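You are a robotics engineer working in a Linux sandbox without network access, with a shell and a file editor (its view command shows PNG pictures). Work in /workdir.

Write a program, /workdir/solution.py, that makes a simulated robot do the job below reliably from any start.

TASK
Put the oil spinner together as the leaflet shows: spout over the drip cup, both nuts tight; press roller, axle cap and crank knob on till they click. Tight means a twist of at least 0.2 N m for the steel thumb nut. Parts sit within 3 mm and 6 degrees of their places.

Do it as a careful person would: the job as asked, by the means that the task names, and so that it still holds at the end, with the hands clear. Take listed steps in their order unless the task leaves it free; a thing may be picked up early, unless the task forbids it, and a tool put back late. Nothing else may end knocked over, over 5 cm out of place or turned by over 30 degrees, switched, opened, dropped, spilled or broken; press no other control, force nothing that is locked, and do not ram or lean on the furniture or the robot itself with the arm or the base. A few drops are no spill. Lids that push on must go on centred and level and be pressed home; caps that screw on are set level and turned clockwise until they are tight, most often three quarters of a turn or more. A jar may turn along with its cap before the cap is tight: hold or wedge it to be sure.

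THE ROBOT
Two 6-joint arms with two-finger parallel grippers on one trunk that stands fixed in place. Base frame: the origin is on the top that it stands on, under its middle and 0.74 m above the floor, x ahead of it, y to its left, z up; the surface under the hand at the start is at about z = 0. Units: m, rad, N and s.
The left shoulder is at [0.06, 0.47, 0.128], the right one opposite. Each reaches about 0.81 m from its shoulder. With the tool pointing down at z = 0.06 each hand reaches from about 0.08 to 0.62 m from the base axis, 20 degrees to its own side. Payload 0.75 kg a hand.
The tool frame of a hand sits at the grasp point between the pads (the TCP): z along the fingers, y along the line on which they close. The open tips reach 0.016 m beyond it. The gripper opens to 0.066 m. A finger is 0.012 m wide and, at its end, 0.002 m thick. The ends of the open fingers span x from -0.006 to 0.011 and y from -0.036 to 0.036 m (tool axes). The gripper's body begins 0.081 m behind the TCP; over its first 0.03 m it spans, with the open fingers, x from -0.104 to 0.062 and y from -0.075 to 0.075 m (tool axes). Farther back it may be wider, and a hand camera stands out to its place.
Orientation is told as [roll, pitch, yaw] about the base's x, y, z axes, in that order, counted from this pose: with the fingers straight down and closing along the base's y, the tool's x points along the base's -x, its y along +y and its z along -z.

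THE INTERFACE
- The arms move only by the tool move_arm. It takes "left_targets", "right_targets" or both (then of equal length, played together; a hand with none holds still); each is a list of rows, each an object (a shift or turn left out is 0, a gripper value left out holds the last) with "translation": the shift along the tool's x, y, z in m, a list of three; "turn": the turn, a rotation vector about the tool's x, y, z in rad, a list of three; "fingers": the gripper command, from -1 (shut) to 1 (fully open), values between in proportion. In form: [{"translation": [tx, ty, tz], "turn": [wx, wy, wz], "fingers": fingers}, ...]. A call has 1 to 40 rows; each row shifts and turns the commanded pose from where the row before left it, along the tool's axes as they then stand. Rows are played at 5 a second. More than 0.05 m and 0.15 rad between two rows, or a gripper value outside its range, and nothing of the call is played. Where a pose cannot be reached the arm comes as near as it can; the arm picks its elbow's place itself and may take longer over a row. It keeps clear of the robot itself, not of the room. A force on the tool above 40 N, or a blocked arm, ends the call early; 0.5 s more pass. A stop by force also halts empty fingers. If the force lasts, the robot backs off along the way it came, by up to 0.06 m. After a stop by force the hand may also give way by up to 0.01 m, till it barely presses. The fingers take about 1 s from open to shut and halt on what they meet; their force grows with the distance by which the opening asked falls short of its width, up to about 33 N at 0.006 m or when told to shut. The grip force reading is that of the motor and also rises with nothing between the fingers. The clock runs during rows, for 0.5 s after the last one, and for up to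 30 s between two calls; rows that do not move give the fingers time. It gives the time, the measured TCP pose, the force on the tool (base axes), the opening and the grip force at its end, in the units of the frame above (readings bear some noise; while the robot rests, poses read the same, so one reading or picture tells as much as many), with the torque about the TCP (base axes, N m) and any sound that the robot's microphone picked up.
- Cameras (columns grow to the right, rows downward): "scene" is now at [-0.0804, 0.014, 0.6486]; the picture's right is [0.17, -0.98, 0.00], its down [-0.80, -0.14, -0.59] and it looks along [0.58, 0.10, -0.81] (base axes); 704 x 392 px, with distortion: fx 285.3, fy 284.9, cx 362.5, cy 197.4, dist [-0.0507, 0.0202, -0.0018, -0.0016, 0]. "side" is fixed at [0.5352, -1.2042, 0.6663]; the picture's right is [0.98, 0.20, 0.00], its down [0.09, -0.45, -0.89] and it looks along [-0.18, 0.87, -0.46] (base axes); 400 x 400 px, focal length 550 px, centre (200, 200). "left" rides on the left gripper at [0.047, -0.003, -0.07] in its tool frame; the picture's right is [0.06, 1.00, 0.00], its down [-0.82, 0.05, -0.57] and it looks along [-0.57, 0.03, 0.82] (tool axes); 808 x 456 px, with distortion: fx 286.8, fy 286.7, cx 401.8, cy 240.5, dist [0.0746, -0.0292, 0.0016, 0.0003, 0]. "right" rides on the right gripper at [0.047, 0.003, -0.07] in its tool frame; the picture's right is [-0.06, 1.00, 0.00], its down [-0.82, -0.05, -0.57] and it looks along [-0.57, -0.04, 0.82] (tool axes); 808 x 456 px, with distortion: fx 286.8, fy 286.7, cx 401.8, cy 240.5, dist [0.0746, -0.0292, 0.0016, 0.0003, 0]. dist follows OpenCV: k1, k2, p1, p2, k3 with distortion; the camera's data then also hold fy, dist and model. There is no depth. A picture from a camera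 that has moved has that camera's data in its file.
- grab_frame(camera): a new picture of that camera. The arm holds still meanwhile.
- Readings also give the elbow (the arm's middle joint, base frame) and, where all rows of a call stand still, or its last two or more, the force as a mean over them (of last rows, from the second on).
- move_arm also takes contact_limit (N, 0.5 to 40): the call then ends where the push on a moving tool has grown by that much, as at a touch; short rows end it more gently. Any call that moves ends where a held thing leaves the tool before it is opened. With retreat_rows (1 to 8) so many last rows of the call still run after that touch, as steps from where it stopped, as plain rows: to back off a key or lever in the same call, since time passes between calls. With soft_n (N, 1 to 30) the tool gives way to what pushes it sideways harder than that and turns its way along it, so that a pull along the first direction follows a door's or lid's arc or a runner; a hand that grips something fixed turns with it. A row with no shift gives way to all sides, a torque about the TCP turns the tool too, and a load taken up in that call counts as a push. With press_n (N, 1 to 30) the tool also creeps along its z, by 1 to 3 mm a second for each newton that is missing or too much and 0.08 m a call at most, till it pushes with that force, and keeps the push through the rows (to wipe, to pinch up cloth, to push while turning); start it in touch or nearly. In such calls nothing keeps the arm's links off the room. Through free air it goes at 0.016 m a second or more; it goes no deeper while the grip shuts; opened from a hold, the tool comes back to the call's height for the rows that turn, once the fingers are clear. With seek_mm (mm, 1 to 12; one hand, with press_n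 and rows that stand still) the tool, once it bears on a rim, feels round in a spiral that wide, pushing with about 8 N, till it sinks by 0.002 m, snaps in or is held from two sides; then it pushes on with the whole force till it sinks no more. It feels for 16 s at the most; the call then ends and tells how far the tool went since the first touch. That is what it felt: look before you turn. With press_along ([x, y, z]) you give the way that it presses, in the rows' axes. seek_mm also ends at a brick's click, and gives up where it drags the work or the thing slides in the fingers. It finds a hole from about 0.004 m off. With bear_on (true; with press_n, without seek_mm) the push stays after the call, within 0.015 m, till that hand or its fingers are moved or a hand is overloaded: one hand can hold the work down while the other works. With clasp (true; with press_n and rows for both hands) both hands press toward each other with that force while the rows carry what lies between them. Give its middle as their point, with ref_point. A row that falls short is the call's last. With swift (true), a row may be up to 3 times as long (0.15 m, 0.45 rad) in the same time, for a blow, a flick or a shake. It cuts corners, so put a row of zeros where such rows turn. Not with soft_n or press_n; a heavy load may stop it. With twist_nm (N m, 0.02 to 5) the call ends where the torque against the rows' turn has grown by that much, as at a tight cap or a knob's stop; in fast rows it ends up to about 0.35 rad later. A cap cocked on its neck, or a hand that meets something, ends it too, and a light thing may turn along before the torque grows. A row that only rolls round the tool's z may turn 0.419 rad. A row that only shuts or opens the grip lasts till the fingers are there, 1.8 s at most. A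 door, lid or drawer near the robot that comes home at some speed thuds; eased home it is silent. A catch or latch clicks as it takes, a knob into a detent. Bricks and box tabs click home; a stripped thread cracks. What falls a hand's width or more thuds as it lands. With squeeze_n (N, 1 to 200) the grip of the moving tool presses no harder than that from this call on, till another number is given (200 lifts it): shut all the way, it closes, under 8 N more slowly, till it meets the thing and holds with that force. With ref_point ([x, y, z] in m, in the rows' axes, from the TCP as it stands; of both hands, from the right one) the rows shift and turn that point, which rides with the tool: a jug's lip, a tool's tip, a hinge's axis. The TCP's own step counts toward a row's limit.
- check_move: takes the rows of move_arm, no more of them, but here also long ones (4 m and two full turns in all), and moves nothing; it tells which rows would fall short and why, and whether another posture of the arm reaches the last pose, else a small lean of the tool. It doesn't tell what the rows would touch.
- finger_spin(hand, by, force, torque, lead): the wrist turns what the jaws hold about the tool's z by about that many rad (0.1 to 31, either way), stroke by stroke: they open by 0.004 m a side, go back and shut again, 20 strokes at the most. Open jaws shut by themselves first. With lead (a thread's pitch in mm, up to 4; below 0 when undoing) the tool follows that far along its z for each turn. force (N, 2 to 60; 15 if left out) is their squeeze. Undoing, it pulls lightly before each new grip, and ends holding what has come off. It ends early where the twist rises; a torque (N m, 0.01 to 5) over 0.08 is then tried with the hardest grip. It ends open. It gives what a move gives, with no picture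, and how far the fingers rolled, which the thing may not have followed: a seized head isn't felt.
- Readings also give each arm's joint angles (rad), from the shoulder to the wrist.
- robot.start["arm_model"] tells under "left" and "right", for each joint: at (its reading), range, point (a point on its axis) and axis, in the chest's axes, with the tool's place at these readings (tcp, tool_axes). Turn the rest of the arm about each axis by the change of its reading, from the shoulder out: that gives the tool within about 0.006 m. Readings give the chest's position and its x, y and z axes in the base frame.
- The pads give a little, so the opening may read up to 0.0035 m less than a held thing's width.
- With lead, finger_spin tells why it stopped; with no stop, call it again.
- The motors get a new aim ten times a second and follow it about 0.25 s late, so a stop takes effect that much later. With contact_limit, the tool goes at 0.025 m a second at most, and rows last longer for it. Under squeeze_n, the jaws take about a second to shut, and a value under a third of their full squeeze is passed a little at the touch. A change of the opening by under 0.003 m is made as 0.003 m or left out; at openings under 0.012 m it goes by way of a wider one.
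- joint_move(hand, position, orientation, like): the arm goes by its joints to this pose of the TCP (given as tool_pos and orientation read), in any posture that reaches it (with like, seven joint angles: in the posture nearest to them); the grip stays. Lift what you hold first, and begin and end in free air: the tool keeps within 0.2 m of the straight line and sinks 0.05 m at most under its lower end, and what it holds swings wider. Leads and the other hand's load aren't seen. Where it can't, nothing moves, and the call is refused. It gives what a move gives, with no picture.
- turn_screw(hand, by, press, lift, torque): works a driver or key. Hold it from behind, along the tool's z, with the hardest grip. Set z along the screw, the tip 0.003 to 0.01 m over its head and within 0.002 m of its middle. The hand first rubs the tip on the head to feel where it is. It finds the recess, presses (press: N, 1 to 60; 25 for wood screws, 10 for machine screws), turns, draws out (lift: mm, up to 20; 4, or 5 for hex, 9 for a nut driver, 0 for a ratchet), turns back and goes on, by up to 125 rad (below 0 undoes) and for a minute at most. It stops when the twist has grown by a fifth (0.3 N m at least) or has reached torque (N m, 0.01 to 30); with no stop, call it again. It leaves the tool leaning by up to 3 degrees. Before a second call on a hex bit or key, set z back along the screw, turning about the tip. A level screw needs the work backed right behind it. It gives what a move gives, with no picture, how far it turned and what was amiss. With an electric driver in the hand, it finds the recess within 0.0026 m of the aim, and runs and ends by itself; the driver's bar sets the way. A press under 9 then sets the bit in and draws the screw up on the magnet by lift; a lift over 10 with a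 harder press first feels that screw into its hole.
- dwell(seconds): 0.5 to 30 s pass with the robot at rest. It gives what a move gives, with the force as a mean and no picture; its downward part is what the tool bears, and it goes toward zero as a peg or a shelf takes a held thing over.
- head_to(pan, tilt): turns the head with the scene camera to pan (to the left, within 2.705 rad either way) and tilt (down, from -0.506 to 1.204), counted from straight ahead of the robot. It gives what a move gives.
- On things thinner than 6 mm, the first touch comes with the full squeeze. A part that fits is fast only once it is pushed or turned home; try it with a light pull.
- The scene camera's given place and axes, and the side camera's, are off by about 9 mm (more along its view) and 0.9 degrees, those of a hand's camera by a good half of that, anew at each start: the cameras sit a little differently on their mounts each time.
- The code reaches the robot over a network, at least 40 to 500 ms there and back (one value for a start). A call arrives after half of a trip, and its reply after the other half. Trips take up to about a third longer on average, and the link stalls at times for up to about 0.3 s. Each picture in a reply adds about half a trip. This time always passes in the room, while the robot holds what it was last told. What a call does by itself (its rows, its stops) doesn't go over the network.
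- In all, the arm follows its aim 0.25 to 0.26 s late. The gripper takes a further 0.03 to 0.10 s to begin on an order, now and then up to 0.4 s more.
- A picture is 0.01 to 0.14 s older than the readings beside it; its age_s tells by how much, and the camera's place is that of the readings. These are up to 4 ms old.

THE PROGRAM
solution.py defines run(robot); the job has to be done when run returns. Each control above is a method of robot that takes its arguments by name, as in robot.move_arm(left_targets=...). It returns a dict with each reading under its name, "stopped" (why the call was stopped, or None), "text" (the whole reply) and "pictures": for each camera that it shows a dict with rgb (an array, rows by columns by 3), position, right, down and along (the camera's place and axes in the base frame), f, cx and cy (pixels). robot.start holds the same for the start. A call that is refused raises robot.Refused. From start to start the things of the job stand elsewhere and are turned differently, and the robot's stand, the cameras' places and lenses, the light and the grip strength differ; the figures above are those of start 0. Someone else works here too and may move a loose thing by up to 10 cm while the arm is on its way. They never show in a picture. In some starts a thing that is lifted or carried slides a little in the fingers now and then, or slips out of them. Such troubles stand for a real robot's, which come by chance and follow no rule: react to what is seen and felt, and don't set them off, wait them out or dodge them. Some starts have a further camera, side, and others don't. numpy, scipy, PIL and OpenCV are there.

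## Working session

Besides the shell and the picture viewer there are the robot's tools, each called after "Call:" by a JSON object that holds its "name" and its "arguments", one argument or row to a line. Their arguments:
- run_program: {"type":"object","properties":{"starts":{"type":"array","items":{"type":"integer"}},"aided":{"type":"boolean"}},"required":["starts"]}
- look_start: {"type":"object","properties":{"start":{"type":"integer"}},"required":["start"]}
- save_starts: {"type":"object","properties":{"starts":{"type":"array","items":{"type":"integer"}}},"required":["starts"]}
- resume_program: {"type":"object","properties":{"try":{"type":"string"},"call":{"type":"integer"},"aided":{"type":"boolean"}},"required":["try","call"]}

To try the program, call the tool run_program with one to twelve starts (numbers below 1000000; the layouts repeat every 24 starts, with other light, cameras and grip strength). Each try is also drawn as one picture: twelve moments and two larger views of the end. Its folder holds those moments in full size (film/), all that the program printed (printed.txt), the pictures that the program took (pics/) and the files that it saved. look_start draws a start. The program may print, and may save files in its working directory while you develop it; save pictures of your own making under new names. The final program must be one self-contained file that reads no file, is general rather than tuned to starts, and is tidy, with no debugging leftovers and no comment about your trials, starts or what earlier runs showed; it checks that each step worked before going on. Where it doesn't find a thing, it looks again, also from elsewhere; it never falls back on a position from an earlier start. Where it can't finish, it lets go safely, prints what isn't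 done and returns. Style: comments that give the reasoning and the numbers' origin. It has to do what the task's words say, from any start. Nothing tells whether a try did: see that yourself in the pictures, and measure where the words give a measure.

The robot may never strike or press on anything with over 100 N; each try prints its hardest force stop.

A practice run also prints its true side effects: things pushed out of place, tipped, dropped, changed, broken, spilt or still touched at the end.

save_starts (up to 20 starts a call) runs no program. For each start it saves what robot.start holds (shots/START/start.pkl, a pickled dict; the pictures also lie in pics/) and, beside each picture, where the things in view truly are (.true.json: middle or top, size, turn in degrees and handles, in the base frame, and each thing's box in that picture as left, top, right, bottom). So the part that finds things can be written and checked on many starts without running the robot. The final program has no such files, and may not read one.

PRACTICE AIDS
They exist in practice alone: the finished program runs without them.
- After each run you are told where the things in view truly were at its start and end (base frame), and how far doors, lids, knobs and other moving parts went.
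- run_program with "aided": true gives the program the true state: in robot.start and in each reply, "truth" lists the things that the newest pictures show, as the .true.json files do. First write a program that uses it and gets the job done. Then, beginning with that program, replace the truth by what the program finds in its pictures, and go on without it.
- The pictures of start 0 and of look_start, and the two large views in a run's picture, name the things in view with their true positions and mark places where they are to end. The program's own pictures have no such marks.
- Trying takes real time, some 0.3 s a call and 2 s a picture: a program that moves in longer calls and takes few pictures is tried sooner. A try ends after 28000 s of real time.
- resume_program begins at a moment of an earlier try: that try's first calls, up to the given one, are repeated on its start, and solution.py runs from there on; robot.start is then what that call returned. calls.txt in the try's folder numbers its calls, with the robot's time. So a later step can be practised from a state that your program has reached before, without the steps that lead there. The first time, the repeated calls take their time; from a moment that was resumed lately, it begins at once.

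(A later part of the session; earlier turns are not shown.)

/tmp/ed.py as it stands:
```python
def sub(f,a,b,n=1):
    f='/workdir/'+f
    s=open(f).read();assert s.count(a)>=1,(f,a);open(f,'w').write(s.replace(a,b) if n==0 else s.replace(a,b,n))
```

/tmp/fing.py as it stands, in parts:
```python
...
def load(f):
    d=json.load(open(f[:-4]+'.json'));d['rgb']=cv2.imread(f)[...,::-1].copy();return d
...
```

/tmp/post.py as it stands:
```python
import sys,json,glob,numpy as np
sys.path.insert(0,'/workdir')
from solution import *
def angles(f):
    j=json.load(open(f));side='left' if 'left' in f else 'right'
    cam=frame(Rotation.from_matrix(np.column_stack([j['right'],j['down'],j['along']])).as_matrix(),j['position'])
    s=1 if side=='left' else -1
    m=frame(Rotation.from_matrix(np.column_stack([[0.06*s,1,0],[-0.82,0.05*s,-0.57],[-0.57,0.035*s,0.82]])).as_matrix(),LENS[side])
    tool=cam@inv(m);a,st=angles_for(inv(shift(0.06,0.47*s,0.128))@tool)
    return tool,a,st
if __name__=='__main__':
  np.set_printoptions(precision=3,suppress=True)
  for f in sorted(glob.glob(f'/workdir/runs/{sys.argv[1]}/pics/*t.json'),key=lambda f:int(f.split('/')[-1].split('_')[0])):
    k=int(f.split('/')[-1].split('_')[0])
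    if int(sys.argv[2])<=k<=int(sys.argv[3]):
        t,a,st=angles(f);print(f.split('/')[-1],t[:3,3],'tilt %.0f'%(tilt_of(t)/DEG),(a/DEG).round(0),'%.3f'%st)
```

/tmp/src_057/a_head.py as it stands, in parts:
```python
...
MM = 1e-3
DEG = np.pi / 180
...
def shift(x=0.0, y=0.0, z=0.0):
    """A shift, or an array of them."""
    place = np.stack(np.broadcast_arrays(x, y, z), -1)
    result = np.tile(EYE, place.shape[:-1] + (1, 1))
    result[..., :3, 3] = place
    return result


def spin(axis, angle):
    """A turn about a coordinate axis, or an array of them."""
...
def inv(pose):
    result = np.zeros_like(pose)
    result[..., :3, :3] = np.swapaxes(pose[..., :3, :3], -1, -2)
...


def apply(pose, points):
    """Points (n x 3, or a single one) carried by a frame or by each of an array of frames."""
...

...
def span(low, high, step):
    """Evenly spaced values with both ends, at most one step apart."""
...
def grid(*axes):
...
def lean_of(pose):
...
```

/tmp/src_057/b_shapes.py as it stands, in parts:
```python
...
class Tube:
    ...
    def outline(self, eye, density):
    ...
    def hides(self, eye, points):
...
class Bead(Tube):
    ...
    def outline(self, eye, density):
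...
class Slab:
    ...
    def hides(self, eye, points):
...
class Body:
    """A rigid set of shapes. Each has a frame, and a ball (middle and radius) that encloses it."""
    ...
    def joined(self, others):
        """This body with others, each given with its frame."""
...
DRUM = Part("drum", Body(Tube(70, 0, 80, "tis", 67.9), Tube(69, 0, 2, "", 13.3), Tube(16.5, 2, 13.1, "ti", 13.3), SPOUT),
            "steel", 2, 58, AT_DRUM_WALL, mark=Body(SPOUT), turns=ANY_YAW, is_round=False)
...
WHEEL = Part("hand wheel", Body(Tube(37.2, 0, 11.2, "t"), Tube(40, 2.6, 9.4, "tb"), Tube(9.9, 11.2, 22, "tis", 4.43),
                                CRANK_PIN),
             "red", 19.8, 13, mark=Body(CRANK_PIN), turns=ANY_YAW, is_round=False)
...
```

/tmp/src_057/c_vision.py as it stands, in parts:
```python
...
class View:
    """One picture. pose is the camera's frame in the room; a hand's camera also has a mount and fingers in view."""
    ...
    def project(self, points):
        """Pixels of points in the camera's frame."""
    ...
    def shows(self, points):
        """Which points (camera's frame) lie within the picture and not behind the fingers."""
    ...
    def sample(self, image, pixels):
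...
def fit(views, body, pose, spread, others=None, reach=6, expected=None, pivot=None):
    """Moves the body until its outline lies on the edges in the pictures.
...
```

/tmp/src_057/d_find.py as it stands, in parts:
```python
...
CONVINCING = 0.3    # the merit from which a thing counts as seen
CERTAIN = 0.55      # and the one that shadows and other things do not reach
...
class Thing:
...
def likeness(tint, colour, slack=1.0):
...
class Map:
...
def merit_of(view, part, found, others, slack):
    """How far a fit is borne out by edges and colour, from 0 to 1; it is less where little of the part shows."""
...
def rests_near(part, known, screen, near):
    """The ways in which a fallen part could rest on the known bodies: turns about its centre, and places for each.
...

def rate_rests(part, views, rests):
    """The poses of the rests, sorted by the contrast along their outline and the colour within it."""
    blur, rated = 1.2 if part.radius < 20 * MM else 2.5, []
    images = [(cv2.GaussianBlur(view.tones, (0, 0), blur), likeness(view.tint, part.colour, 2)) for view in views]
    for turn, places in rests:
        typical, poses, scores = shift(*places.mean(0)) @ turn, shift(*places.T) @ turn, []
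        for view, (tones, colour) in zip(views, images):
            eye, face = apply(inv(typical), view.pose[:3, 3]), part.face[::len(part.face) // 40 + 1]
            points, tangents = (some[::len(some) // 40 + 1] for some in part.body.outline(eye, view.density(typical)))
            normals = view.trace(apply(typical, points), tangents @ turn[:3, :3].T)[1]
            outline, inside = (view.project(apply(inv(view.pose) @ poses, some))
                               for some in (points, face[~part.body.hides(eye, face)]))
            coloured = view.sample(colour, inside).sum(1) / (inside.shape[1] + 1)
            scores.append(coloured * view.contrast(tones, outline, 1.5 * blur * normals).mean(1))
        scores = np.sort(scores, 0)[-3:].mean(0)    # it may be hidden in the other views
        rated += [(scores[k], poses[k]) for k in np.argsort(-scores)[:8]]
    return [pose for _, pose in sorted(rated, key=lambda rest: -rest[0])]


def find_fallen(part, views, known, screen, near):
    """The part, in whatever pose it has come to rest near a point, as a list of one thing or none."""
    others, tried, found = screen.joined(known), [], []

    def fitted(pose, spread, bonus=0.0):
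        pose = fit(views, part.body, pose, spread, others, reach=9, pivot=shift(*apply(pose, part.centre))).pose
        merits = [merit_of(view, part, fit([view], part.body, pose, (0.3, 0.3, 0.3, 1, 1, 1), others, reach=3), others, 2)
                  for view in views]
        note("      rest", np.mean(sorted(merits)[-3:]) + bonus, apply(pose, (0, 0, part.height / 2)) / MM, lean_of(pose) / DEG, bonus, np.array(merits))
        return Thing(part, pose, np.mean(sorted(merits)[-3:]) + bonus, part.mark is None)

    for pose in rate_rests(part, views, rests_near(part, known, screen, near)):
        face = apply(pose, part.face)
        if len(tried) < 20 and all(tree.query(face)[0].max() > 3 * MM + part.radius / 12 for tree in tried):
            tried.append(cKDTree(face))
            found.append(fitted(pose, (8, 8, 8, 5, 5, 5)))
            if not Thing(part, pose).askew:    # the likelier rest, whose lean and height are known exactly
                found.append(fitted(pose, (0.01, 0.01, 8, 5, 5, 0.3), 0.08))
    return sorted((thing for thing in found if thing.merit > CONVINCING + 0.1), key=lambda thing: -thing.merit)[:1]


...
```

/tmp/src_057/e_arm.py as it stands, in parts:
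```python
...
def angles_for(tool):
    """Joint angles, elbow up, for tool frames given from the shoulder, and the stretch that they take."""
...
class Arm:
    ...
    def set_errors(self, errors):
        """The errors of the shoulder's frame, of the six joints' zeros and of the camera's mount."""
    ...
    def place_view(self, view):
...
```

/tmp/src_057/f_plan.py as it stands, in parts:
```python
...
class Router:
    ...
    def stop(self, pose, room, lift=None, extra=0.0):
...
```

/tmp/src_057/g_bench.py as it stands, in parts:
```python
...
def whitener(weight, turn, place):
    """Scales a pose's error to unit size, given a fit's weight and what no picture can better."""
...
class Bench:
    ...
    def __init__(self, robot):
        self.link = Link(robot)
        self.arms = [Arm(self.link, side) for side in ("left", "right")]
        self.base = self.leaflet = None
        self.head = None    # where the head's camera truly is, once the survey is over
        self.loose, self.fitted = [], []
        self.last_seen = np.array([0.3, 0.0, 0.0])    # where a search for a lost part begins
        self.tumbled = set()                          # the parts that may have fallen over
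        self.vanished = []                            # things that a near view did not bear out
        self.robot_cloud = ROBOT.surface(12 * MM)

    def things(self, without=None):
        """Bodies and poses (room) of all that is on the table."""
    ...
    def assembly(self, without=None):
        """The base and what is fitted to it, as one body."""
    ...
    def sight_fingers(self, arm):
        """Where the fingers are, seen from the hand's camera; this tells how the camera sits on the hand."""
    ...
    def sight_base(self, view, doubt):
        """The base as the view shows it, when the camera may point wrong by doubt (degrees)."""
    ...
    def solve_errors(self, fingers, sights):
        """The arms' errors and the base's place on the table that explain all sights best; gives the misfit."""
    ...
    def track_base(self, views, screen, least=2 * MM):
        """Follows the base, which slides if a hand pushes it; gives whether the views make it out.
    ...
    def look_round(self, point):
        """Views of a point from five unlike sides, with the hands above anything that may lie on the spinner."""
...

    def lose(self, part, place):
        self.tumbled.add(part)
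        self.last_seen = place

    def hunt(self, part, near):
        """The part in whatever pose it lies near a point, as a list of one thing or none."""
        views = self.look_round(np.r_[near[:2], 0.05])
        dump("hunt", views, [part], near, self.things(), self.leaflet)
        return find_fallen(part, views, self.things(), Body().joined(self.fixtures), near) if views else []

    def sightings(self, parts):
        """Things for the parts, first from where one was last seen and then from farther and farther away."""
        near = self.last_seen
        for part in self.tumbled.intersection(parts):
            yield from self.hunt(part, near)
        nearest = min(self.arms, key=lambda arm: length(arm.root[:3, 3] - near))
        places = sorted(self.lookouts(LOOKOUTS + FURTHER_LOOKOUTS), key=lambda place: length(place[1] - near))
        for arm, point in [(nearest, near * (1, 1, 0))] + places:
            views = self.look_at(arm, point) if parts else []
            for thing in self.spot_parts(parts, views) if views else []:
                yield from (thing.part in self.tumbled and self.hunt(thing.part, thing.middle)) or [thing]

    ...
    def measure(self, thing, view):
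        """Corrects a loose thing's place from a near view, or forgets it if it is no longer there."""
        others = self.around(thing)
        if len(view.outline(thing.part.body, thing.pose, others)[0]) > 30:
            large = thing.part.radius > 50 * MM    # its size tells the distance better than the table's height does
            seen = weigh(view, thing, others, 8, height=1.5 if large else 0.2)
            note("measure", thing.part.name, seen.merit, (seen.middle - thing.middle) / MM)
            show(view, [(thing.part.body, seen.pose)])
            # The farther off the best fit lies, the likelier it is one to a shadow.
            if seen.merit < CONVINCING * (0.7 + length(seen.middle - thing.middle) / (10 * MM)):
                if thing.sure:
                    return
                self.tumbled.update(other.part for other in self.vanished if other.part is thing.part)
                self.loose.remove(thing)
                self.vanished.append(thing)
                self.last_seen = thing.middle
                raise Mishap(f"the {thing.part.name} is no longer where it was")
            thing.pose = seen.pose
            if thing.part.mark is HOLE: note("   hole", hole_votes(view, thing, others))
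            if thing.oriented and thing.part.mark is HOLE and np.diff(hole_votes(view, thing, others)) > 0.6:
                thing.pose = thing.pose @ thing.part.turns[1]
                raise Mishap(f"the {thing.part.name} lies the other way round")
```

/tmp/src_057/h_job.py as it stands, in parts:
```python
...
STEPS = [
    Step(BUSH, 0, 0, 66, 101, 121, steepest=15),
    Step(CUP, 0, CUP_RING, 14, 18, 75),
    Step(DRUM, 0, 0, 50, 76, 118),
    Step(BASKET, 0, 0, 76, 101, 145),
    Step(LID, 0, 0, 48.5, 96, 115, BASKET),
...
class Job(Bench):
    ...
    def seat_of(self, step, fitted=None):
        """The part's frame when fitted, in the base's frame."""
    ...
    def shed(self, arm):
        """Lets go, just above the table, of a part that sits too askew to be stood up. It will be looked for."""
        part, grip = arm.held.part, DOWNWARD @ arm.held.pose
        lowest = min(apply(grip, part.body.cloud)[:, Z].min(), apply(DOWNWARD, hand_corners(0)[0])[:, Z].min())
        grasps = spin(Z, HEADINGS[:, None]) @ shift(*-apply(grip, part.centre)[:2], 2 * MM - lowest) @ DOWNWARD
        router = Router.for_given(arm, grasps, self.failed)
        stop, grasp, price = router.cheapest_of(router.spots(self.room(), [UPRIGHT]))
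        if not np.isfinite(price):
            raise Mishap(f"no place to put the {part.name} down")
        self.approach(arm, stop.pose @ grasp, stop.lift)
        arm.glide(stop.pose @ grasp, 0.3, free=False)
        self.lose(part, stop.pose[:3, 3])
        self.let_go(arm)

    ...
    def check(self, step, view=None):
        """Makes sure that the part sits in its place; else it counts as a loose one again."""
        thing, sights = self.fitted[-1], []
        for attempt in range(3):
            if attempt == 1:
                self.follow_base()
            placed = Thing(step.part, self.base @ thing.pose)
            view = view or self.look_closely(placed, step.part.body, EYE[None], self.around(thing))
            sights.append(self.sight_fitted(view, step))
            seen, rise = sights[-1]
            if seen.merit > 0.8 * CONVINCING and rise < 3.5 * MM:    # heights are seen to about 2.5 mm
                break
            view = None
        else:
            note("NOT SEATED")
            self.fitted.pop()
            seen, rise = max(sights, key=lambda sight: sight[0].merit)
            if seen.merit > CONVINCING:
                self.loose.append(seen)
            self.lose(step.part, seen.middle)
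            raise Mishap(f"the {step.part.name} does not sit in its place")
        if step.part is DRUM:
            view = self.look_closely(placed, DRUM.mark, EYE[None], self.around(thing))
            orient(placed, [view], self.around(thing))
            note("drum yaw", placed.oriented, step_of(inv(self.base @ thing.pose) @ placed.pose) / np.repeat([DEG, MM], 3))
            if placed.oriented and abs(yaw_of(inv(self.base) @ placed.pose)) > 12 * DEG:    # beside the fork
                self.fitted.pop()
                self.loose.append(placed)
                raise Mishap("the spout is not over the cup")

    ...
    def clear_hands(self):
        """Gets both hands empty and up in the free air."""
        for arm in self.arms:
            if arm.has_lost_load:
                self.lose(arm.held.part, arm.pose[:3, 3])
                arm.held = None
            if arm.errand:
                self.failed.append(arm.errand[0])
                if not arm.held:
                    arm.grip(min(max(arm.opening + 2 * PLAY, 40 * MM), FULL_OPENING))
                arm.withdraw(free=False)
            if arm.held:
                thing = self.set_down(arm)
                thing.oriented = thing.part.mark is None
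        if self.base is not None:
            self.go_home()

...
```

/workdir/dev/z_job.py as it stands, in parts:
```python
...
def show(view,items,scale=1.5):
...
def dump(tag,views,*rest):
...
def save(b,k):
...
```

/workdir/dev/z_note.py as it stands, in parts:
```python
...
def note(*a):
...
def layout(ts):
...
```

```bash
cd /workdir; cat dev/z_note.py; python - <<'EOF'
import json
for s in (74,79):
    t=json.load(open(f'/workdir/shots/{s}/pics/000_scene.true.json'))
    print(type(t), (t if isinstance(t,list) else t.get('things',t))[0:2] if not isinstance(t,dict) or 'things' in t else list(t.items())[:2])
EOF
ls runs/057_start79/pics | grep png | head -32 | tr '\n' ' '; ls runs/*/hunt*.pkl | awk -F/ '{print $2}' | uniq -c | tr '\n' ' '; python /tmp/post.py 057_start79 531 545 2>/dev/null | head; grep -n -B6 -A3 "left the tool" runs/057_start79/calls.txt | head -20
```

```text
import pickle,time,traceback
np.set_printoptions(precision=2,suppress=True,linewidth=200)
LOGF=[]
def note(*a):
    if not LOGF: LOGF.append(open('log.txt','w'))
    print(*[f'{x:.2f}' if isinstance(x,(float,np.floating)) else x for x in a],flush=True,file=LOGF[0])
NAMES={'drip cup':CUP,'bearing bush':BUSH,'spinner drum':DRUM,'spinner basket':BASKET,'spinner lid':LID,'spacer sleeve':SLEEVE,'bridge bar':BAR,'hand wheel':WHEEL,'steel thumb nut':NUT,'drive roller':ROLLER,'axle cap':CAP,'crank knob':KNOB}
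def layout(ts):
    things=[];base=leaf=None
    for t in ts:
        P=shift(*t['centre'][:2])@spin(Z,t['yaw']*DEG)
        if t['name']=='spinner base': base=P@shift(y=0.041)
        elif 'leaflet' in t['name']: leaf=P@spin(Z,90*DEG)@shift(-0.0965)
        elif t['name'] in NAMES:
            p=NAMES[t['name']]
            if p is DRUM: P=P@shift(y=0.013)
            things.append(Thing(p,P@p.resting(LYING if p is KNOB else UPRIGHT)))
    return base,leaf,things

import sys as _sys,types as _types
if __name__ not in _sys.modules or _sys.modules[__name__].__dict__ is not globals():
    class _M(_types.ModuleType):
        def __getattr__(s,n): return globals()[n]
    _sys.modules[__name__]=_M(__name__)
SETTLELOG=4
<class 'dict'> [{'name': 'spinner base', 'centre': [0.334, 0.05, 0.084], 'size': [0.26, 0.202, 0.168], 'yaw': -90.0, 'tilt': 0, 'foot_top_z': [0.0, 0.168], 'box': [307, 144, 401, 228]}, {'name': 'drip cup', 'centre': [0.222, -0.144, 0.014], 'size': [0.05, 0.05, 0.028], 'yaw': 13.0, 'tilt': 0, 'foot_top_z': [0.0, 0.028], 'box': [416, 222, 436, 243]}]
<class 'dict'> [{'name': 'spinner base', 'centre': [0.295, 0.029, 0.084], 'size': [0.26, 0.202, 0.168], 'yaw': 90.0, 'tilt': 0, 'foot_top_z': [0.0, 0.168], 'box': [333, 159, 471, 255]}, {'name': 'drip cup', 'centre': [0.04, -0.122, 0.014], 'size': [0.05, 0.05, 0.028], 'yaw': 105.0, 'tilt': 0, 'foot_top_z': [0.0, 0.028], 'box': [442, 320, 472, 350]}]
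000_left.png 000_right.png 000_scene.png 000_side.png 007_scene.png 009_left.png 012_left.png 014_left.png 016_right.png 019_right.png 021_right.png 024_left.png 027_left.png 029_left.png 032_left.png 035_left.png 037_left.png 040_left.png 042_left.png 046_right.png 049_right.png 051_right.png 054_right.png 057_right.png 060_right.png 062_right.png 065_right.png 067_right.png 070_right.png 072_right.png 075_right.png 079_left.png       5 028_start1       1 028_start2       8 030_start5       9 030_start6       3 030_start7       8 030_start8       1 031_start10       1 036_start10       2 036_start9       1 039_start0       1 040_start0       1 040_start10       7 040_start5       2 040_start7      10 043_start0      34 043_start11      21 043_start3      11 043_start4      35 043_start5      16 043_start9       1 044_start24       4 044_start27       2 044_start28       4 044_start29       2 044_start34       2 044_start35       1 045_start49       3 045_start56       4 045_start58       1 049_start18       1 049_start62       1 053_start18      10 056_start90 531_right.json [ 0.384 -0.201  0.028] tilt 29 [  33.  -41.   66.   14.   91. -144.] 0.507
539_left.json [0.259 0.106 0.276] tilt 1 [-63. -67.  54.   3. 102.   0.] 0.540
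542_right.json [ 0.258 -0.054  0.282] tilt -0 [ 66. -53.  32.  -3. 112.   3.] 0.583
545_left.json [0.287 0.062 0.237] tilt -27 [-50. -56.  49. -27. 100. -87.] 0.552
```

```bash
cd /workdir; cat > dev/replay.py <<'EOF'
"""Rebuilds the calibration of a finished run from its pictures; gives a Job and a loader of placed views."""
import sys, glob, json, pickle, importlib, os, subprocess
import numpy as np
from PIL import Image
def dev_module():
    text=''.join(open(f).read() for f in sorted(glob.glob('/workdir/src/[a-y]_*.py')))+open('/workdir/dev/z_note.py').read()+"\ndef show(*a): pass\ndef dump(*a): pass\ndef note(*a):\n    if VERBOSE: print(*[f'{x:.2f}' if isinstance(x,(float,np.floating)) else x for x in a])\nVERBOSE=False\n"
    open('/tmp/devsol.py','w').write(text); sys.path.insert(0,'/tmp')
    import devsol
    sys.modules['solution']=devsol
    return devsol
S=dev_module()
def pic(run,name):
    f=glob.glob(f'/workdir/runs/{run}/pics/{name}*.png')[0]
    d=json.load(open(f[:-4]+'.json')); d['rgb']=np.array(Image.open(f).convert('RGB')); return d,f
def setup(run,start):
    st=pickle.load(open(f'/workdir/shots/{start}/start.pkl','rb'))
    class R: pass
    R.start=st
    job=S.Job(R)
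    t=json.load(open(f'/workdir/shots/{start}/pics/000_scene.true.json'))['things']
    job.base,job.leaflet,job.truth=S.layout(t)
    if job.leaflet is None: job.leaflet=S.shift(0.5,0)
    arms={a.side:a for a in job.arms}
    def look(name,opening=S.FULL_OPENING):
        d,f=pic(run,name); arm=arms['left' if 'left' in f.split('/')[-1] else 'right']
        v=S.View(d,opening); v.angles=S.angles_for(S.inv(arm.shoulder)@v.read@S.inv(arm.read_mount))[0]; arm.place_view(v); v.arm=arm; return v
    cache=f'/tmp/cal_{run}.pkl'
    if os.path.exists(cache):
        errs,job.base=pickle.load(open(cache,'rb'))
        for a,e in zip(job.arms,errs): a.set_errors(e)
        return job,look
    names=[f.split('/')[-1][:-4] for f in sorted(glob.glob(f'/workdir/runs/{run}/pics/*.png')) if ('left' in f or 'right' in f) and not f.split('/')[-1].startswith('000')]
    fingers,sights={a:[] for a in job.arms},{a:[] for a in job.arms}
    for n,o in zip(names[:6],(0.045,0.025,0.066)*2):
        arm=arms[n.split('_')[1]]; arm.look=lambda n=n,o=o: look(n,o)
        fingers[arm]+=job.sight_fingers(arm); job.solve_errors(fingers,sights)
    for n in names[6:22]:
        v=look(n); arm=v.arm
        found=job.sight_base(v,(12,7,4)[min(len(sights[arm]),2)])
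        if found.support>0.5 and found.count>100:
            sights[arm].append((v.angles,S.inv(v.pose)@found.pose,S.whitener(found.weight,0.07*S.DEG,0.4*S.MM))); m=job.solve_errors(fingers,sights)
    print('calibrated',m,[len(s) for s in sights.values()],job.base[:3,3])
    pickle.dump(([a.errors for a in job.arms],job.base),open(cache,'wb'))
    return job,look
def fit_upto(job,n):
    job.fitted=[]
    for step in S.STEPS[:n]: job.fitted.append(S.Thing(step.part,job.seat_of(step)))
def draw(views,bodies,out,crop=None):
    tiles=[]
    for v in views:
        im=np.clip(v.rgb,0,255).astype(np.uint8).copy(); im=S.cv2.resize(im,None,fx=3,fy=3,interpolation=S.cv2.INTER_CUBIC)
        for (body,pose),c in zip(bodies,[(0,255,255),(255,0,255),(255,255,0)]):
            for p in v.outline(body,pose)[1]: S.cv2.circle(im,tuple(int(x) for x in p*3+1),1,c,-1)
        c=v.project(S.apply(S.inv(v.pose),bodies[0][1][:3,3]))*3; h=crop or 200
        x,y=int(np.clip(c[0]-h,0,im.shape[1]-2*h)),int(np.clip(c[1]-h,0,im.shape[0]-2*h))
        tiles.append(im[y:y+2*h,x:x+2*h])
    Image.fromarray(np.hstack(tiles)).save(out)
EOF
cat > /tmp/r1.py <<'EOF'
import sys; sys.path.insert(0,'/workdir/dev')
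from replay import *
import time
job,look=setup('057_start79',79); fit_upto(job,10)
views=[look(n) for n in ('545','547','550','552','554')]
job.track_base(views,S.Body(),0.0008); print(job.base[:3,3])
S.VERBOSE=True
t=time.time()
r=S.find_fallen(S.WHEEL,views,job.things(),S.Body().joined(job.fixtures),np.array([0.27,0.0,0.2])); print(r,time.time()-t)
job,look=setup('057_start74',74)
EOF
time python /tmp/r1.py 2>&1 | tail -40
```

```text
      rest 0.13 [357.13  33.01  78.02] 63.90 0.00 [0.15 0.04 0.11 0.12 0.  ]
      rest 0.14 [354.55  19.82  81.94] 69.05 0.00 [0.2  0.05 0.15 0.07 0.  ]
      rest 0.12 [362.74  27.05  72.55] 52.33 0.00 [0.16 0.03 0.11 0.07 0.  ]
      rest 0.08 [362.15  29.4   77.07] 65.56 0.00 [0.12 0.02 0.11 0.03 0.  ]
      rest 0.13 [356.52  10.79  80.78] 63.84 0.00 [0.16 0.03 0.13 0.11 0.  ]
      rest 0.10 [360.6   28.44  74.34] 68.19 0.00 [0.18 0.01 0.08 0.05 0.  ]
      rest 0.14 [355.85  17.8   81.7 ] 66.16 0.00 [0.26 0.03 0.11 0.04 0.  ]
      rest 0.10 [360.12  32.7   77.57] 71.37 0.00 [0.09 0.02 0.19 0.01 0.  ]
      rest 0.11 [361.62  20.44  77.02] 52.81 0.00 [0.12 0.02 0.14 0.07 0.  ]
      rest 0.11 [356.02  41.02  79.97] 67.87 0.00 [0.15 0.03 0.04 0.13 0.  ]
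      rest 0.12 [361.42  15.75  79.34] 56.85 0.00 [0.18 0.04 0.11 0.06 0.  ]
      rest 0.11 [357.2    9.34  81.53] 65.27 0.00 [0.19 0.01 0.09 0.06 0.  ]
      rest 0.10 [352.26  10.62  80.52] 76.78 0.00 [0.22 0.02 0.07 0.02 0.  ]
      rest 0.13 [359.72  30.83  79.04] 54.57 0.00 [0.2  0.03 0.12 0.06 0.  ]
      rest 0.09 [362.39   7.01  78.68] 54.84 0.00 [0.1  0.05 0.08 0.08 0.  ]
      rest 0.10 [362.18  26.4   75.77] 67.38 0.00 [0.18 0.   0.06 0.05 0.  ]
[] 12.59351921081543
solve 0.34
solve 0.33
solve 0.39
solve 0.39
solve 0.41
solve 0.43
solve 0.45
solve 0.51
solve 0.58
solve 0.91
solve 0.92
solve 1.00
solve 1.04
solve 1.07
solve 1.05
solve 1.04
solve 1.04
solve 1.03
solve 1.02
solve 1.01
solve 1.00
solve 0.99
calibrated 0.9907123439852753 [8, 8] [0.39 0.04 0.  ]
real	0m35.791s
user	0m35.168s
sys	0m1.184s
```

```bash
cd /workdir; cat > /tmp/r1.py <<'EOF'
import sys; sys.path.insert(0,'/workdir/dev')
from replay import *
from devsol import *
import time
job,look=setup('057_start79',79); fit_upto(job,10)
views=[look(n) for n in ('545','547','550','552','554')]
job.track_base(views,S.Body(),0.0008); print(job.base[:3,3])
known=job.things(); screen=Body().joined(job.fixtures); others=screen.joined(known); part=WHEEL
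poses=rate_rests(part,views,rests_near(part,known,screen,np.array([0.27,0.0,0.2])))
for p in poses[:6]: print(apply(p,(0,0,part.height/2))/MM,p[:3,Z])
f=fit(views,part.body,poses[0],(8,8,8,5,5,5),others,reach=9,pivot=shift(*apply(poses[0],part.centre)))
print(f.support,f.count)
draw(views,[(part.body,f.pose),(job.assembly(),job.base)],'/tmp/o.png')
for v in views:
    g=fit([v], part.body, f.pose, (0.3, 0.3, 0.3, 1, 1, 1), others, reach=3)
    eye, face = v.pose[:3, 3], apply(g.pose, part.face)
    face = apply(inv(v.pose), face[~others.joined([(part.body, g.pose)]).hides(eye, face)])
    t=v.sample(v.tint, v.project(face[v.shows(face)]))
    print(g.support,g.count,len(t),likeness(t,part.colour,2).mean() if len(t) else 0, np.median(t,0) if len(t) else 0)
EOF
time python /tmp/r1.py 2>&1 | tail -40
```

```text
[0.25 0.03 0.  ]
[356.77  30.    73.82] [0.92 0.   0.38]
[356.77  24.    77.71] [0.92 0.   0.38]
[356.77  36.    77.71] [0.92 0.   0.38]
[362.77  30.    75.11] [0.92 0.   0.38]
[356.71  24.58  77.58] [0.9  0.19 0.38]
[356.71  35.42  77.58] [ 0.9  -0.19  0.38]
0.27972027972027974 715
0.2304147465437788 217 169 0.8991904 [-0.7   0.91 -0.13]
0.2684563758389262 149 68 0.17632489 [-1.09  0.24 -0.05]
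0.24 225 187 0.84951717 [-0.68  0.95 -0.14]
0.3305785123966942 121 36 0.29862007 [-1.22  0.08 -0.1 ]
0.0 0 0 0 0
real	0m11.514s
user	0m10.948s
sys	0m0.954s
```

View /tmp/o.png

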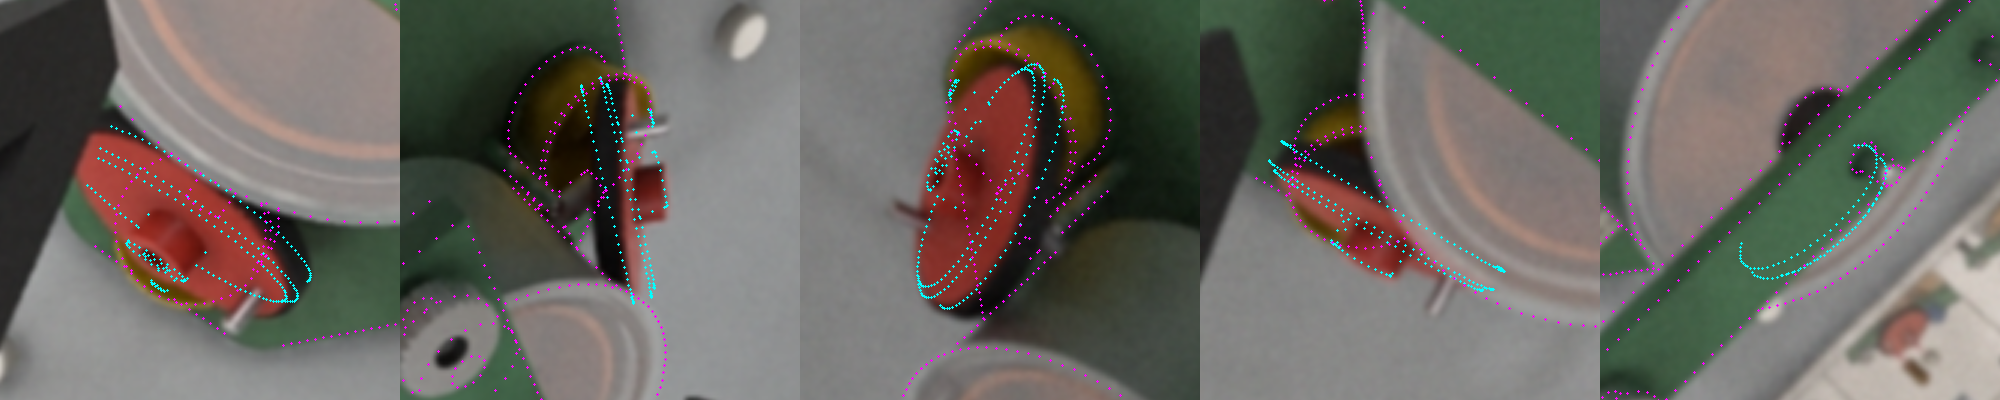

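```bash
cd /workdir; cat > /tmp/r2.py <<'EOF'
import sys; sys.path.insert(0,'/workdir/dev')
from replay import *
from devsol import *
import time
job,look=setup('057_start79',79); fit_upto(job,10)
views=[look(n) for n in ('545','547','550','552','554')]
job.track_base(views,S.Body(),0.0008); print(job.base[:3,3])
known=job.things(); screen=Body().joined(job.fixtures); others=screen.joined(known); part=WHEEL
res=[]
for lean in (45,50,55,60,65):
  for way in (-10,0,10):
    p=shift(0.357,0.029,0.076)@spin(Z,way*DEG)@spin(Y,lean*DEG)@shift(z=-part.height/2)
    f=fit(views,part.body,p,(8,8,8,5,5,5),others,reach=9,pivot=shift(*apply(p,part.centre)))
    merits=[merit_of(view, part, fit([view], part.body, f.pose, (0.3, 0.3, 0.3, 1, 1, 1), others, reach=3), others, 2) for view in views]
    print(lean,way,round(f.support,2),apply(f.pose,(0,0,part.height/2))/MM,f.pose[:3,Z],lean_of(f.pose)/DEG,np.array(merits))
    res.append((f.support,f.pose))
draw(views,[(part.body,max(res,key=lambda r:r[0])[1])],'/tmp/o.png')
EOF
time python /tmp/r2.py 2>&1 | tail -40
```

```text
[0.25 0.03 0.  ]
45 -10 0.5 [356.61  30.48  75.16] [ 0.78 -0.04  0.63] 50.96678543032614 [0.54 0.16 0.42 0.26 0.  ]
45 0 0.5 [356.64  30.5   75.15] [ 0.78 -0.04  0.63] 50.93033883184578 [0.54 0.15 0.42 0.25 0.  ]
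45 10 0.37 [357.37  30.48  75.84] [ 0.75 -0.03  0.66] 48.69962368027128 [0.4  0.1  0.29 0.23 0.  ]
50 -10 0.5 [356.61  30.46  75.16] [ 0.78 -0.04  0.63] 50.966360328196856 [0.55 0.15 0.43 0.26 0.  ]
50 0 0.5 [356.64  30.51  75.15] [ 0.78 -0.04  0.63] 50.93515701166266 [0.54 0.15 0.41 0.26 0.  ]
50 10 0.5 [356.62  30.49  75.16] [ 0.78 -0.04  0.63] 50.977180787961444 [0.53 0.16 0.42 0.25 0.  ]
55 -10 0.5 [356.63  30.47  75.14] [ 0.78 -0.04  0.63] 50.934786654971 [0.55 0.14 0.43 0.25 0.  ]
55 0 0.49 [356.65  30.5   75.13] [ 0.78 -0.04  0.63] 50.93028936963547 [0.54 0.15 0.42 0.26 0.  ]
55 10 0.51 [356.66  30.56  75.42] [ 0.78 -0.03  0.63] 51.24054622069786 [0.54 0.15 0.39 0.21 0.  ]
60 -10 0.5 [356.7   30.46  75.11] [ 0.78 -0.04  0.63] 51.16325861776606 [0.53 0.14 0.44 0.25 0.  ]
60 0 0.49 [356.65  30.5   75.14] [ 0.78 -0.04  0.63] 50.9614154444676 [0.54 0.15 0.42 0.25 0.  ]
60 10 0.25 [356.81  29.94  76.09] [0.84 0.15 0.51] 59.04462413289924 [0.21 0.05 0.22 0.18 0.  ]
65 -10 0.26 [358.06  27.08  73.01] [ 0.86 -0.16  0.48] 61.13695180063888 [0.26 0.02 0.13 0.18 0.  ]
65 0 0.23 [358.54  30.91  73.35] [0.89 0.04 0.46] 62.42739447938522 [0.24 0.07 0.2  0.1  0.  ]
65 10 0.22 [357.18  30.09  75.54] [0.87 0.11 0.48] 61.31155940334785 [0.24 0.05 0.18 0.09 0.  ]
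real	0m9.881s
user	0m9.452s
sys	0m0.822s
```

View /tmp/o.png

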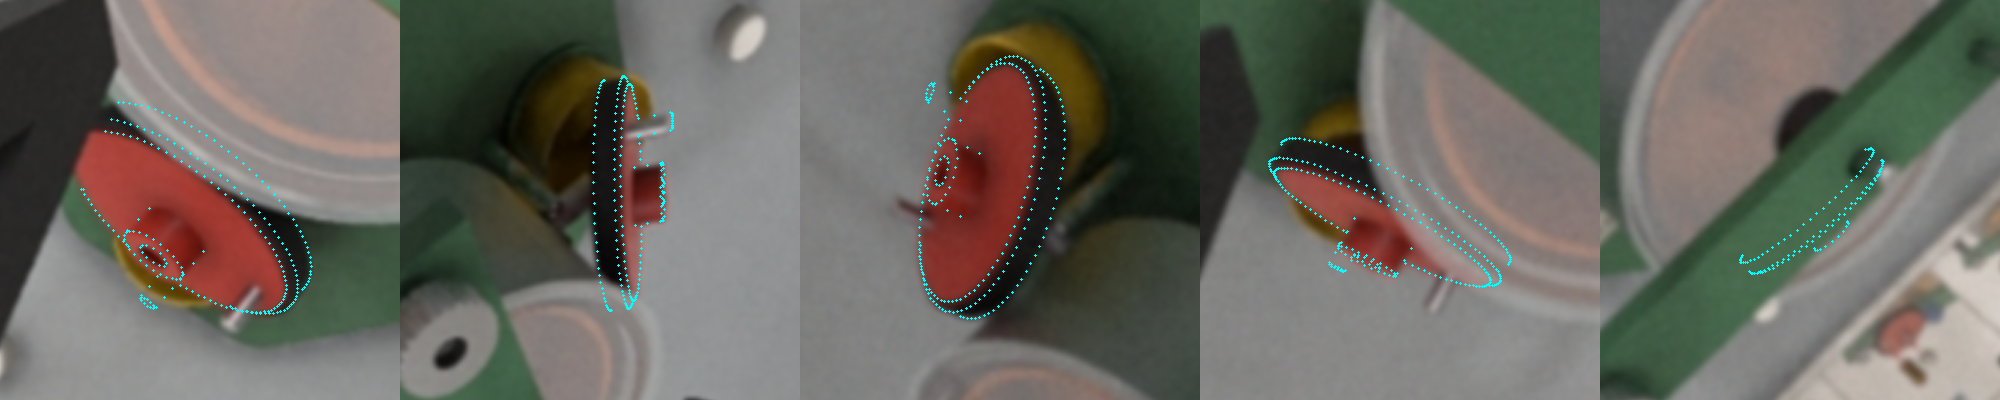

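```bash
cd /workdir; cat > /tmp/e1.py <<'EOF'
import sys; sys.path.insert(0,'/tmp')
from ed import sub
sub('src/d_find.py','''def rate_rests(part, views, rests):''','''def rests_round(part, pose):
    """Turns and places all round a pose, whatever they touch; rests_near knows of no overhang, and of no hole."""
    centre = apply(pose, part.centre)
    places = centre + np.column_stack(grid(*[span(-1, 1, 0.5) * (3 * MM + part.radius / 12)] * 3))
    for x, y in zip(*grid(*[span(-18, 18, 6) * DEG] * 2)):
        yield spin(X, x) @ spin(Y, y) @ shift(*-centre) @ pose, places


def rate_rests(part, views, rests):''')
sub('src/d_find.py','''def find_fallen(part, views, known, screen, near):
    """The part, in whatever pose it has come to rest near a point, as a list of one thing or none."""''','''def find_fallen(part, views, known, screen, last):
    """The part, in whatever pose it has come to rest near its last known one, as a list of one thing or none."""''')
sub('src/d_find.py','''rests_near(part, known, screen, near)):
        face''','''rests_near(part, known, screen, apply(last, part.centre))):
        face''')
sub('src/d_find.py','''    return sorted((thing for thing in found if thing.merit > CONVINCING + 0.1), key=lambda thing: -thing.merit)[:1]
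''','''    found.sort(key=lambda thing: -thing.merit)
    if not found or found[0].merit < CERTAIN:
        for pose in [last] + [thing.pose for thing in found[:4]]:
            found.append(fitted(rate_rests(part, views, rests_round(part, pose))[0], (8, 8, 8, 5, 5, 5)))
    best = max(found, key=lambda thing: thing.merit)
    return [best] if best.merit > CONVINCING + 0.05 else []
''')
sub('src/g_bench.py','''        self.last_seen = np.array([0.3, 0.0, 0.0])    # where a search for a lost part begins
        self.tumbled = set()                          # the parts that may have fallen over
        self.vanished = []                            # things that a near view did not bear out
''','''        self.last_seen = shift(0.3)    # the pose from which a search for a lost part begins
        self.tumbled = set()           # the parts that may have fallen over
        self.vanished = []             # things that a near view did not bear out
''')
sub('src/g_bench.py','''    def lose(self, part, place):
        self.tumbled.add(part)
        self.last_seen = place

    def hunt(self, part, near):
        """The part in whatever pose it lies near a point, as a list of one thing or none."""
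        views = self.look_round(np.r_[near[:2], 0.05])
        dump("hunt", views, [part], near, self.things(), self.leaflet)
        return find_fallen(part, views, self.things(), Body().joined(self.fixtures), near) if views else []
''','''    def lose(self, part, pose):
        self.tumbled.add(part)
        self.last_seen = pose

    def hunt(self, part, last):
        """The part in whatever pose it lies near its last known one, as a list of one thing or none."""
        views = self.look_round(np.r_[apply(last, part.centre)[:2], 0.05])
        dump("hunt", views, [part], last, self.things(), self.leaflet)
        return find_fallen(part, views, self.things(), Body().joined(self.fixtures), last) if views else []
''')
sub('src/g_bench.py','''        near = self.last_seen
        for part in self.tumbled.intersection(parts):
            yield from self.hunt(part, near)
''','''        near = self.last_seen[:3, 3]
        for part in self.tumbled.intersection(parts):
            yield from self.hunt(part, self.last_seen)
''')
sub('src/g_bench.py','self.hunt(thing.part, thing.middle))','self.hunt(thing.part, thing.pose))')
sub('src/g_bench.py','self.last_seen = thing.middle','self.last_seen = thing.pose')
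sub('src/h_job.py','self.lose(part, stop.pose[:3, 3])','self.lose(part, arm.pose @ arm.held.pose)')
sub('src/h_job.py','self.lose(step.part, seen.middle)','self.lose(step.part, seen.pose)')
sub('src/h_job.py','self.lose(arm.held.part, arm.pose[:3, 3])','self.lose(arm.held.part, arm.pose @ arm.held.pose)')
EOF
python /tmp/e1.py; grep -n "last_seen\|\.lose(" src/*.py dev/z_job.py dev/kintest.py
cat > /tmp/r1.py <<'EOF'
import sys; sys.path.insert(0,'/workdir/dev')
from replay import *
from devsol import *
import time
which=sys.argv[1]
if which=='79':
    job,look=setup('057_start79',79); fit_upto(job,10); part=WHEEL; sets=[('545','547','550','552','554'),('621','623','625','628','630')]; last=shift(0.27,0.0,0.2)
else:
    job,look=setup('057_start74',74); fit_upto(job,2); part=DRUM; sets=[('252','254','25[6-7]','2(59|60)','262')]; last=job.base@shift(z=0.056)
    import re
    names=[f.split('/')[-1][:3] for f in sorted(glob.glob('/workdir/runs/057_start74/pics/*.png'))]
    sets=[[n for n in names if '252'<=n<='263']]; print(sets)
for names in sets:
    views=[look(n) for n in names]
    job.track_base(views,S.Body(),0.0008); print(job.base[:3,3])
    S.VERBOSE=True
    t=time.time()
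    r=S.find_fallen(part,views,job.things(),S.Body().joined(job.fixtures),last); print([(x.merit,x.middle,lean_of(x.pose)/DEG) for x in r],time.time()-t)
    if r: draw(views,[(part.body,r[0].pose)],f'/tmp/o{which}.png',crop=200 if which=='79' else 330); pickle.dump(r[0].pose,open(f'/tmp/pose{which}.pkl','wb'))
EOF
(python /tmp/r1.py 79 2>&1 | grep -v "^solve" | awk '/rest/{n++} {a[NR]=$0} END{for(i=1;i<=NR;i++) if (a[i]!~/rest/ || a[i+5]!~/rest/) print a[i]}' > /tmp/o79.txt &  sleep 1; python /tmp/r1.py 74 2>&1 | tail -12 > /tmp/o74.txt; wait); cat /tmp/o79.txt /tmp/o74.txt
```

```text
src/g_bench.py:28:        self.last_seen = shift(0.3)    # the pose from which a search for a lost part begins
src/g_bench.py:287:        self.last_seen = pose
src/g_bench.py:297:        near = self.last_seen[:3, 3]
src/g_bench.py:299:            yield from self.hunt(part, self.last_seen)
src/g_bench.py:366:                self.last_seen = thing.pose
src/h_job.py:222:        self.lose(part, arm.pose @ arm.held.pose)
src/h_job.py:609:            self.lose(step.part, seen.pose)
src/h_job.py:645:                self.lose(arm.held.part, arm.pose @ arm.held.pose)
[0.25 0.03 0.  ]
      rest 0.00 [275.66   4.84 219.51] 2.59 0.00 [0. 0. 0. 0. 0.]
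      rest 0.38 [356.74  30.58  75.28] 51.31 0.00 [0.52 0.15 0.39 0.23 0.  ]
      rest 0.41 [356.64  30.5   75.13] 51.00 0.00 [0.53 0.15 0.42 0.27 0.  ]
[(np.float64(0.41043211452188433), array([0.36, 0.03, 0.08]), np.float64(50.974764990677826))] 37.89583230018616
base 0.64 937 [-0.06 -0.16 -0.17 -0.24] 0.32
[0.25 0.03 0.  ]
      rest 0.00 [264.42   7.03 206.79] 14.76 0.00 [0. 0. 0. 0. 0.]
      rest 0.49 [356.64  30.58  75.22] 51.33 0.00 [0.   0.53 0.45 0.48 0.1 ]
      rest 0.13 [346.86  34.55  76.35] 110.01 0.00 [0.   0.09 0.09 0.19 0.02]
      rest 0.48 [356.66  30.56  75.16] 51.34 0.00 [0.   0.53 0.44 0.47 0.1 ]
      rest 0.48 [356.66  30.54  75.17] 51.27 0.00 [0.   0.53 0.43 0.46 0.1 ]
[(np.float64(0.488025354260263), array([0.36, 0.03, 0.08]), np.float64(51.33306033049171))] 36.65523934364319
      rest 0.23 [492.48  57.14  77.59] 81.03 0.00 [0.23 0.04 0.23 0.01 0.22]
      rest 0.18 [517.84  72.19  69.93] 87.49 0.00 [0.18 0.16 0.15 0.   0.22]
      rest 0.27 [516.02  71.99  69.97] 90.00 0.08 [0.2  0.1  0.17 0.   0.2 ]
      rest 0.20 [495.45 -13.85  63.89] 22.34 0.00 [0.26 0.11 0.12 0.03 0.22]
      rest 0.18 [442.28  11.45 100.73] 45.09 0.00 [0.15 0.1  0.14 0.03 0.23]
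      rest 0.22 [463.85  14.85  81.28] 54.60 0.00 [0.19 0.15 0.33 0.03 0.07]
      rest 0.40 [389.51  42.36  94.54] 5.87 0.00 [0.46 0.38 0.36 0.32 0.33]
      rest 0.15 [526.07  72.29  56.99] 99.45 0.00 [0.17 0.07 0.12 0.   0.17]
      rest 0.20 [496.18  58.24  75.99] 81.85 0.00 [0.17 0.09 0.17 0.02 0.25]
      rest 0.25 [525.52  40.31  64.37] 15.20 0.00 [0.19 0.12 0.25 0.06 0.3 ]
      rest 0.16 [458.19 105.31 131.08] 58.79 0.00 [0.16 0.12 0.2  0.05 0.11]
[(np.float64(0.4026952365541893), array([0.39, 0.04, 0.09]), np.float64(5.867304596076917))] 34.969703912734985
```

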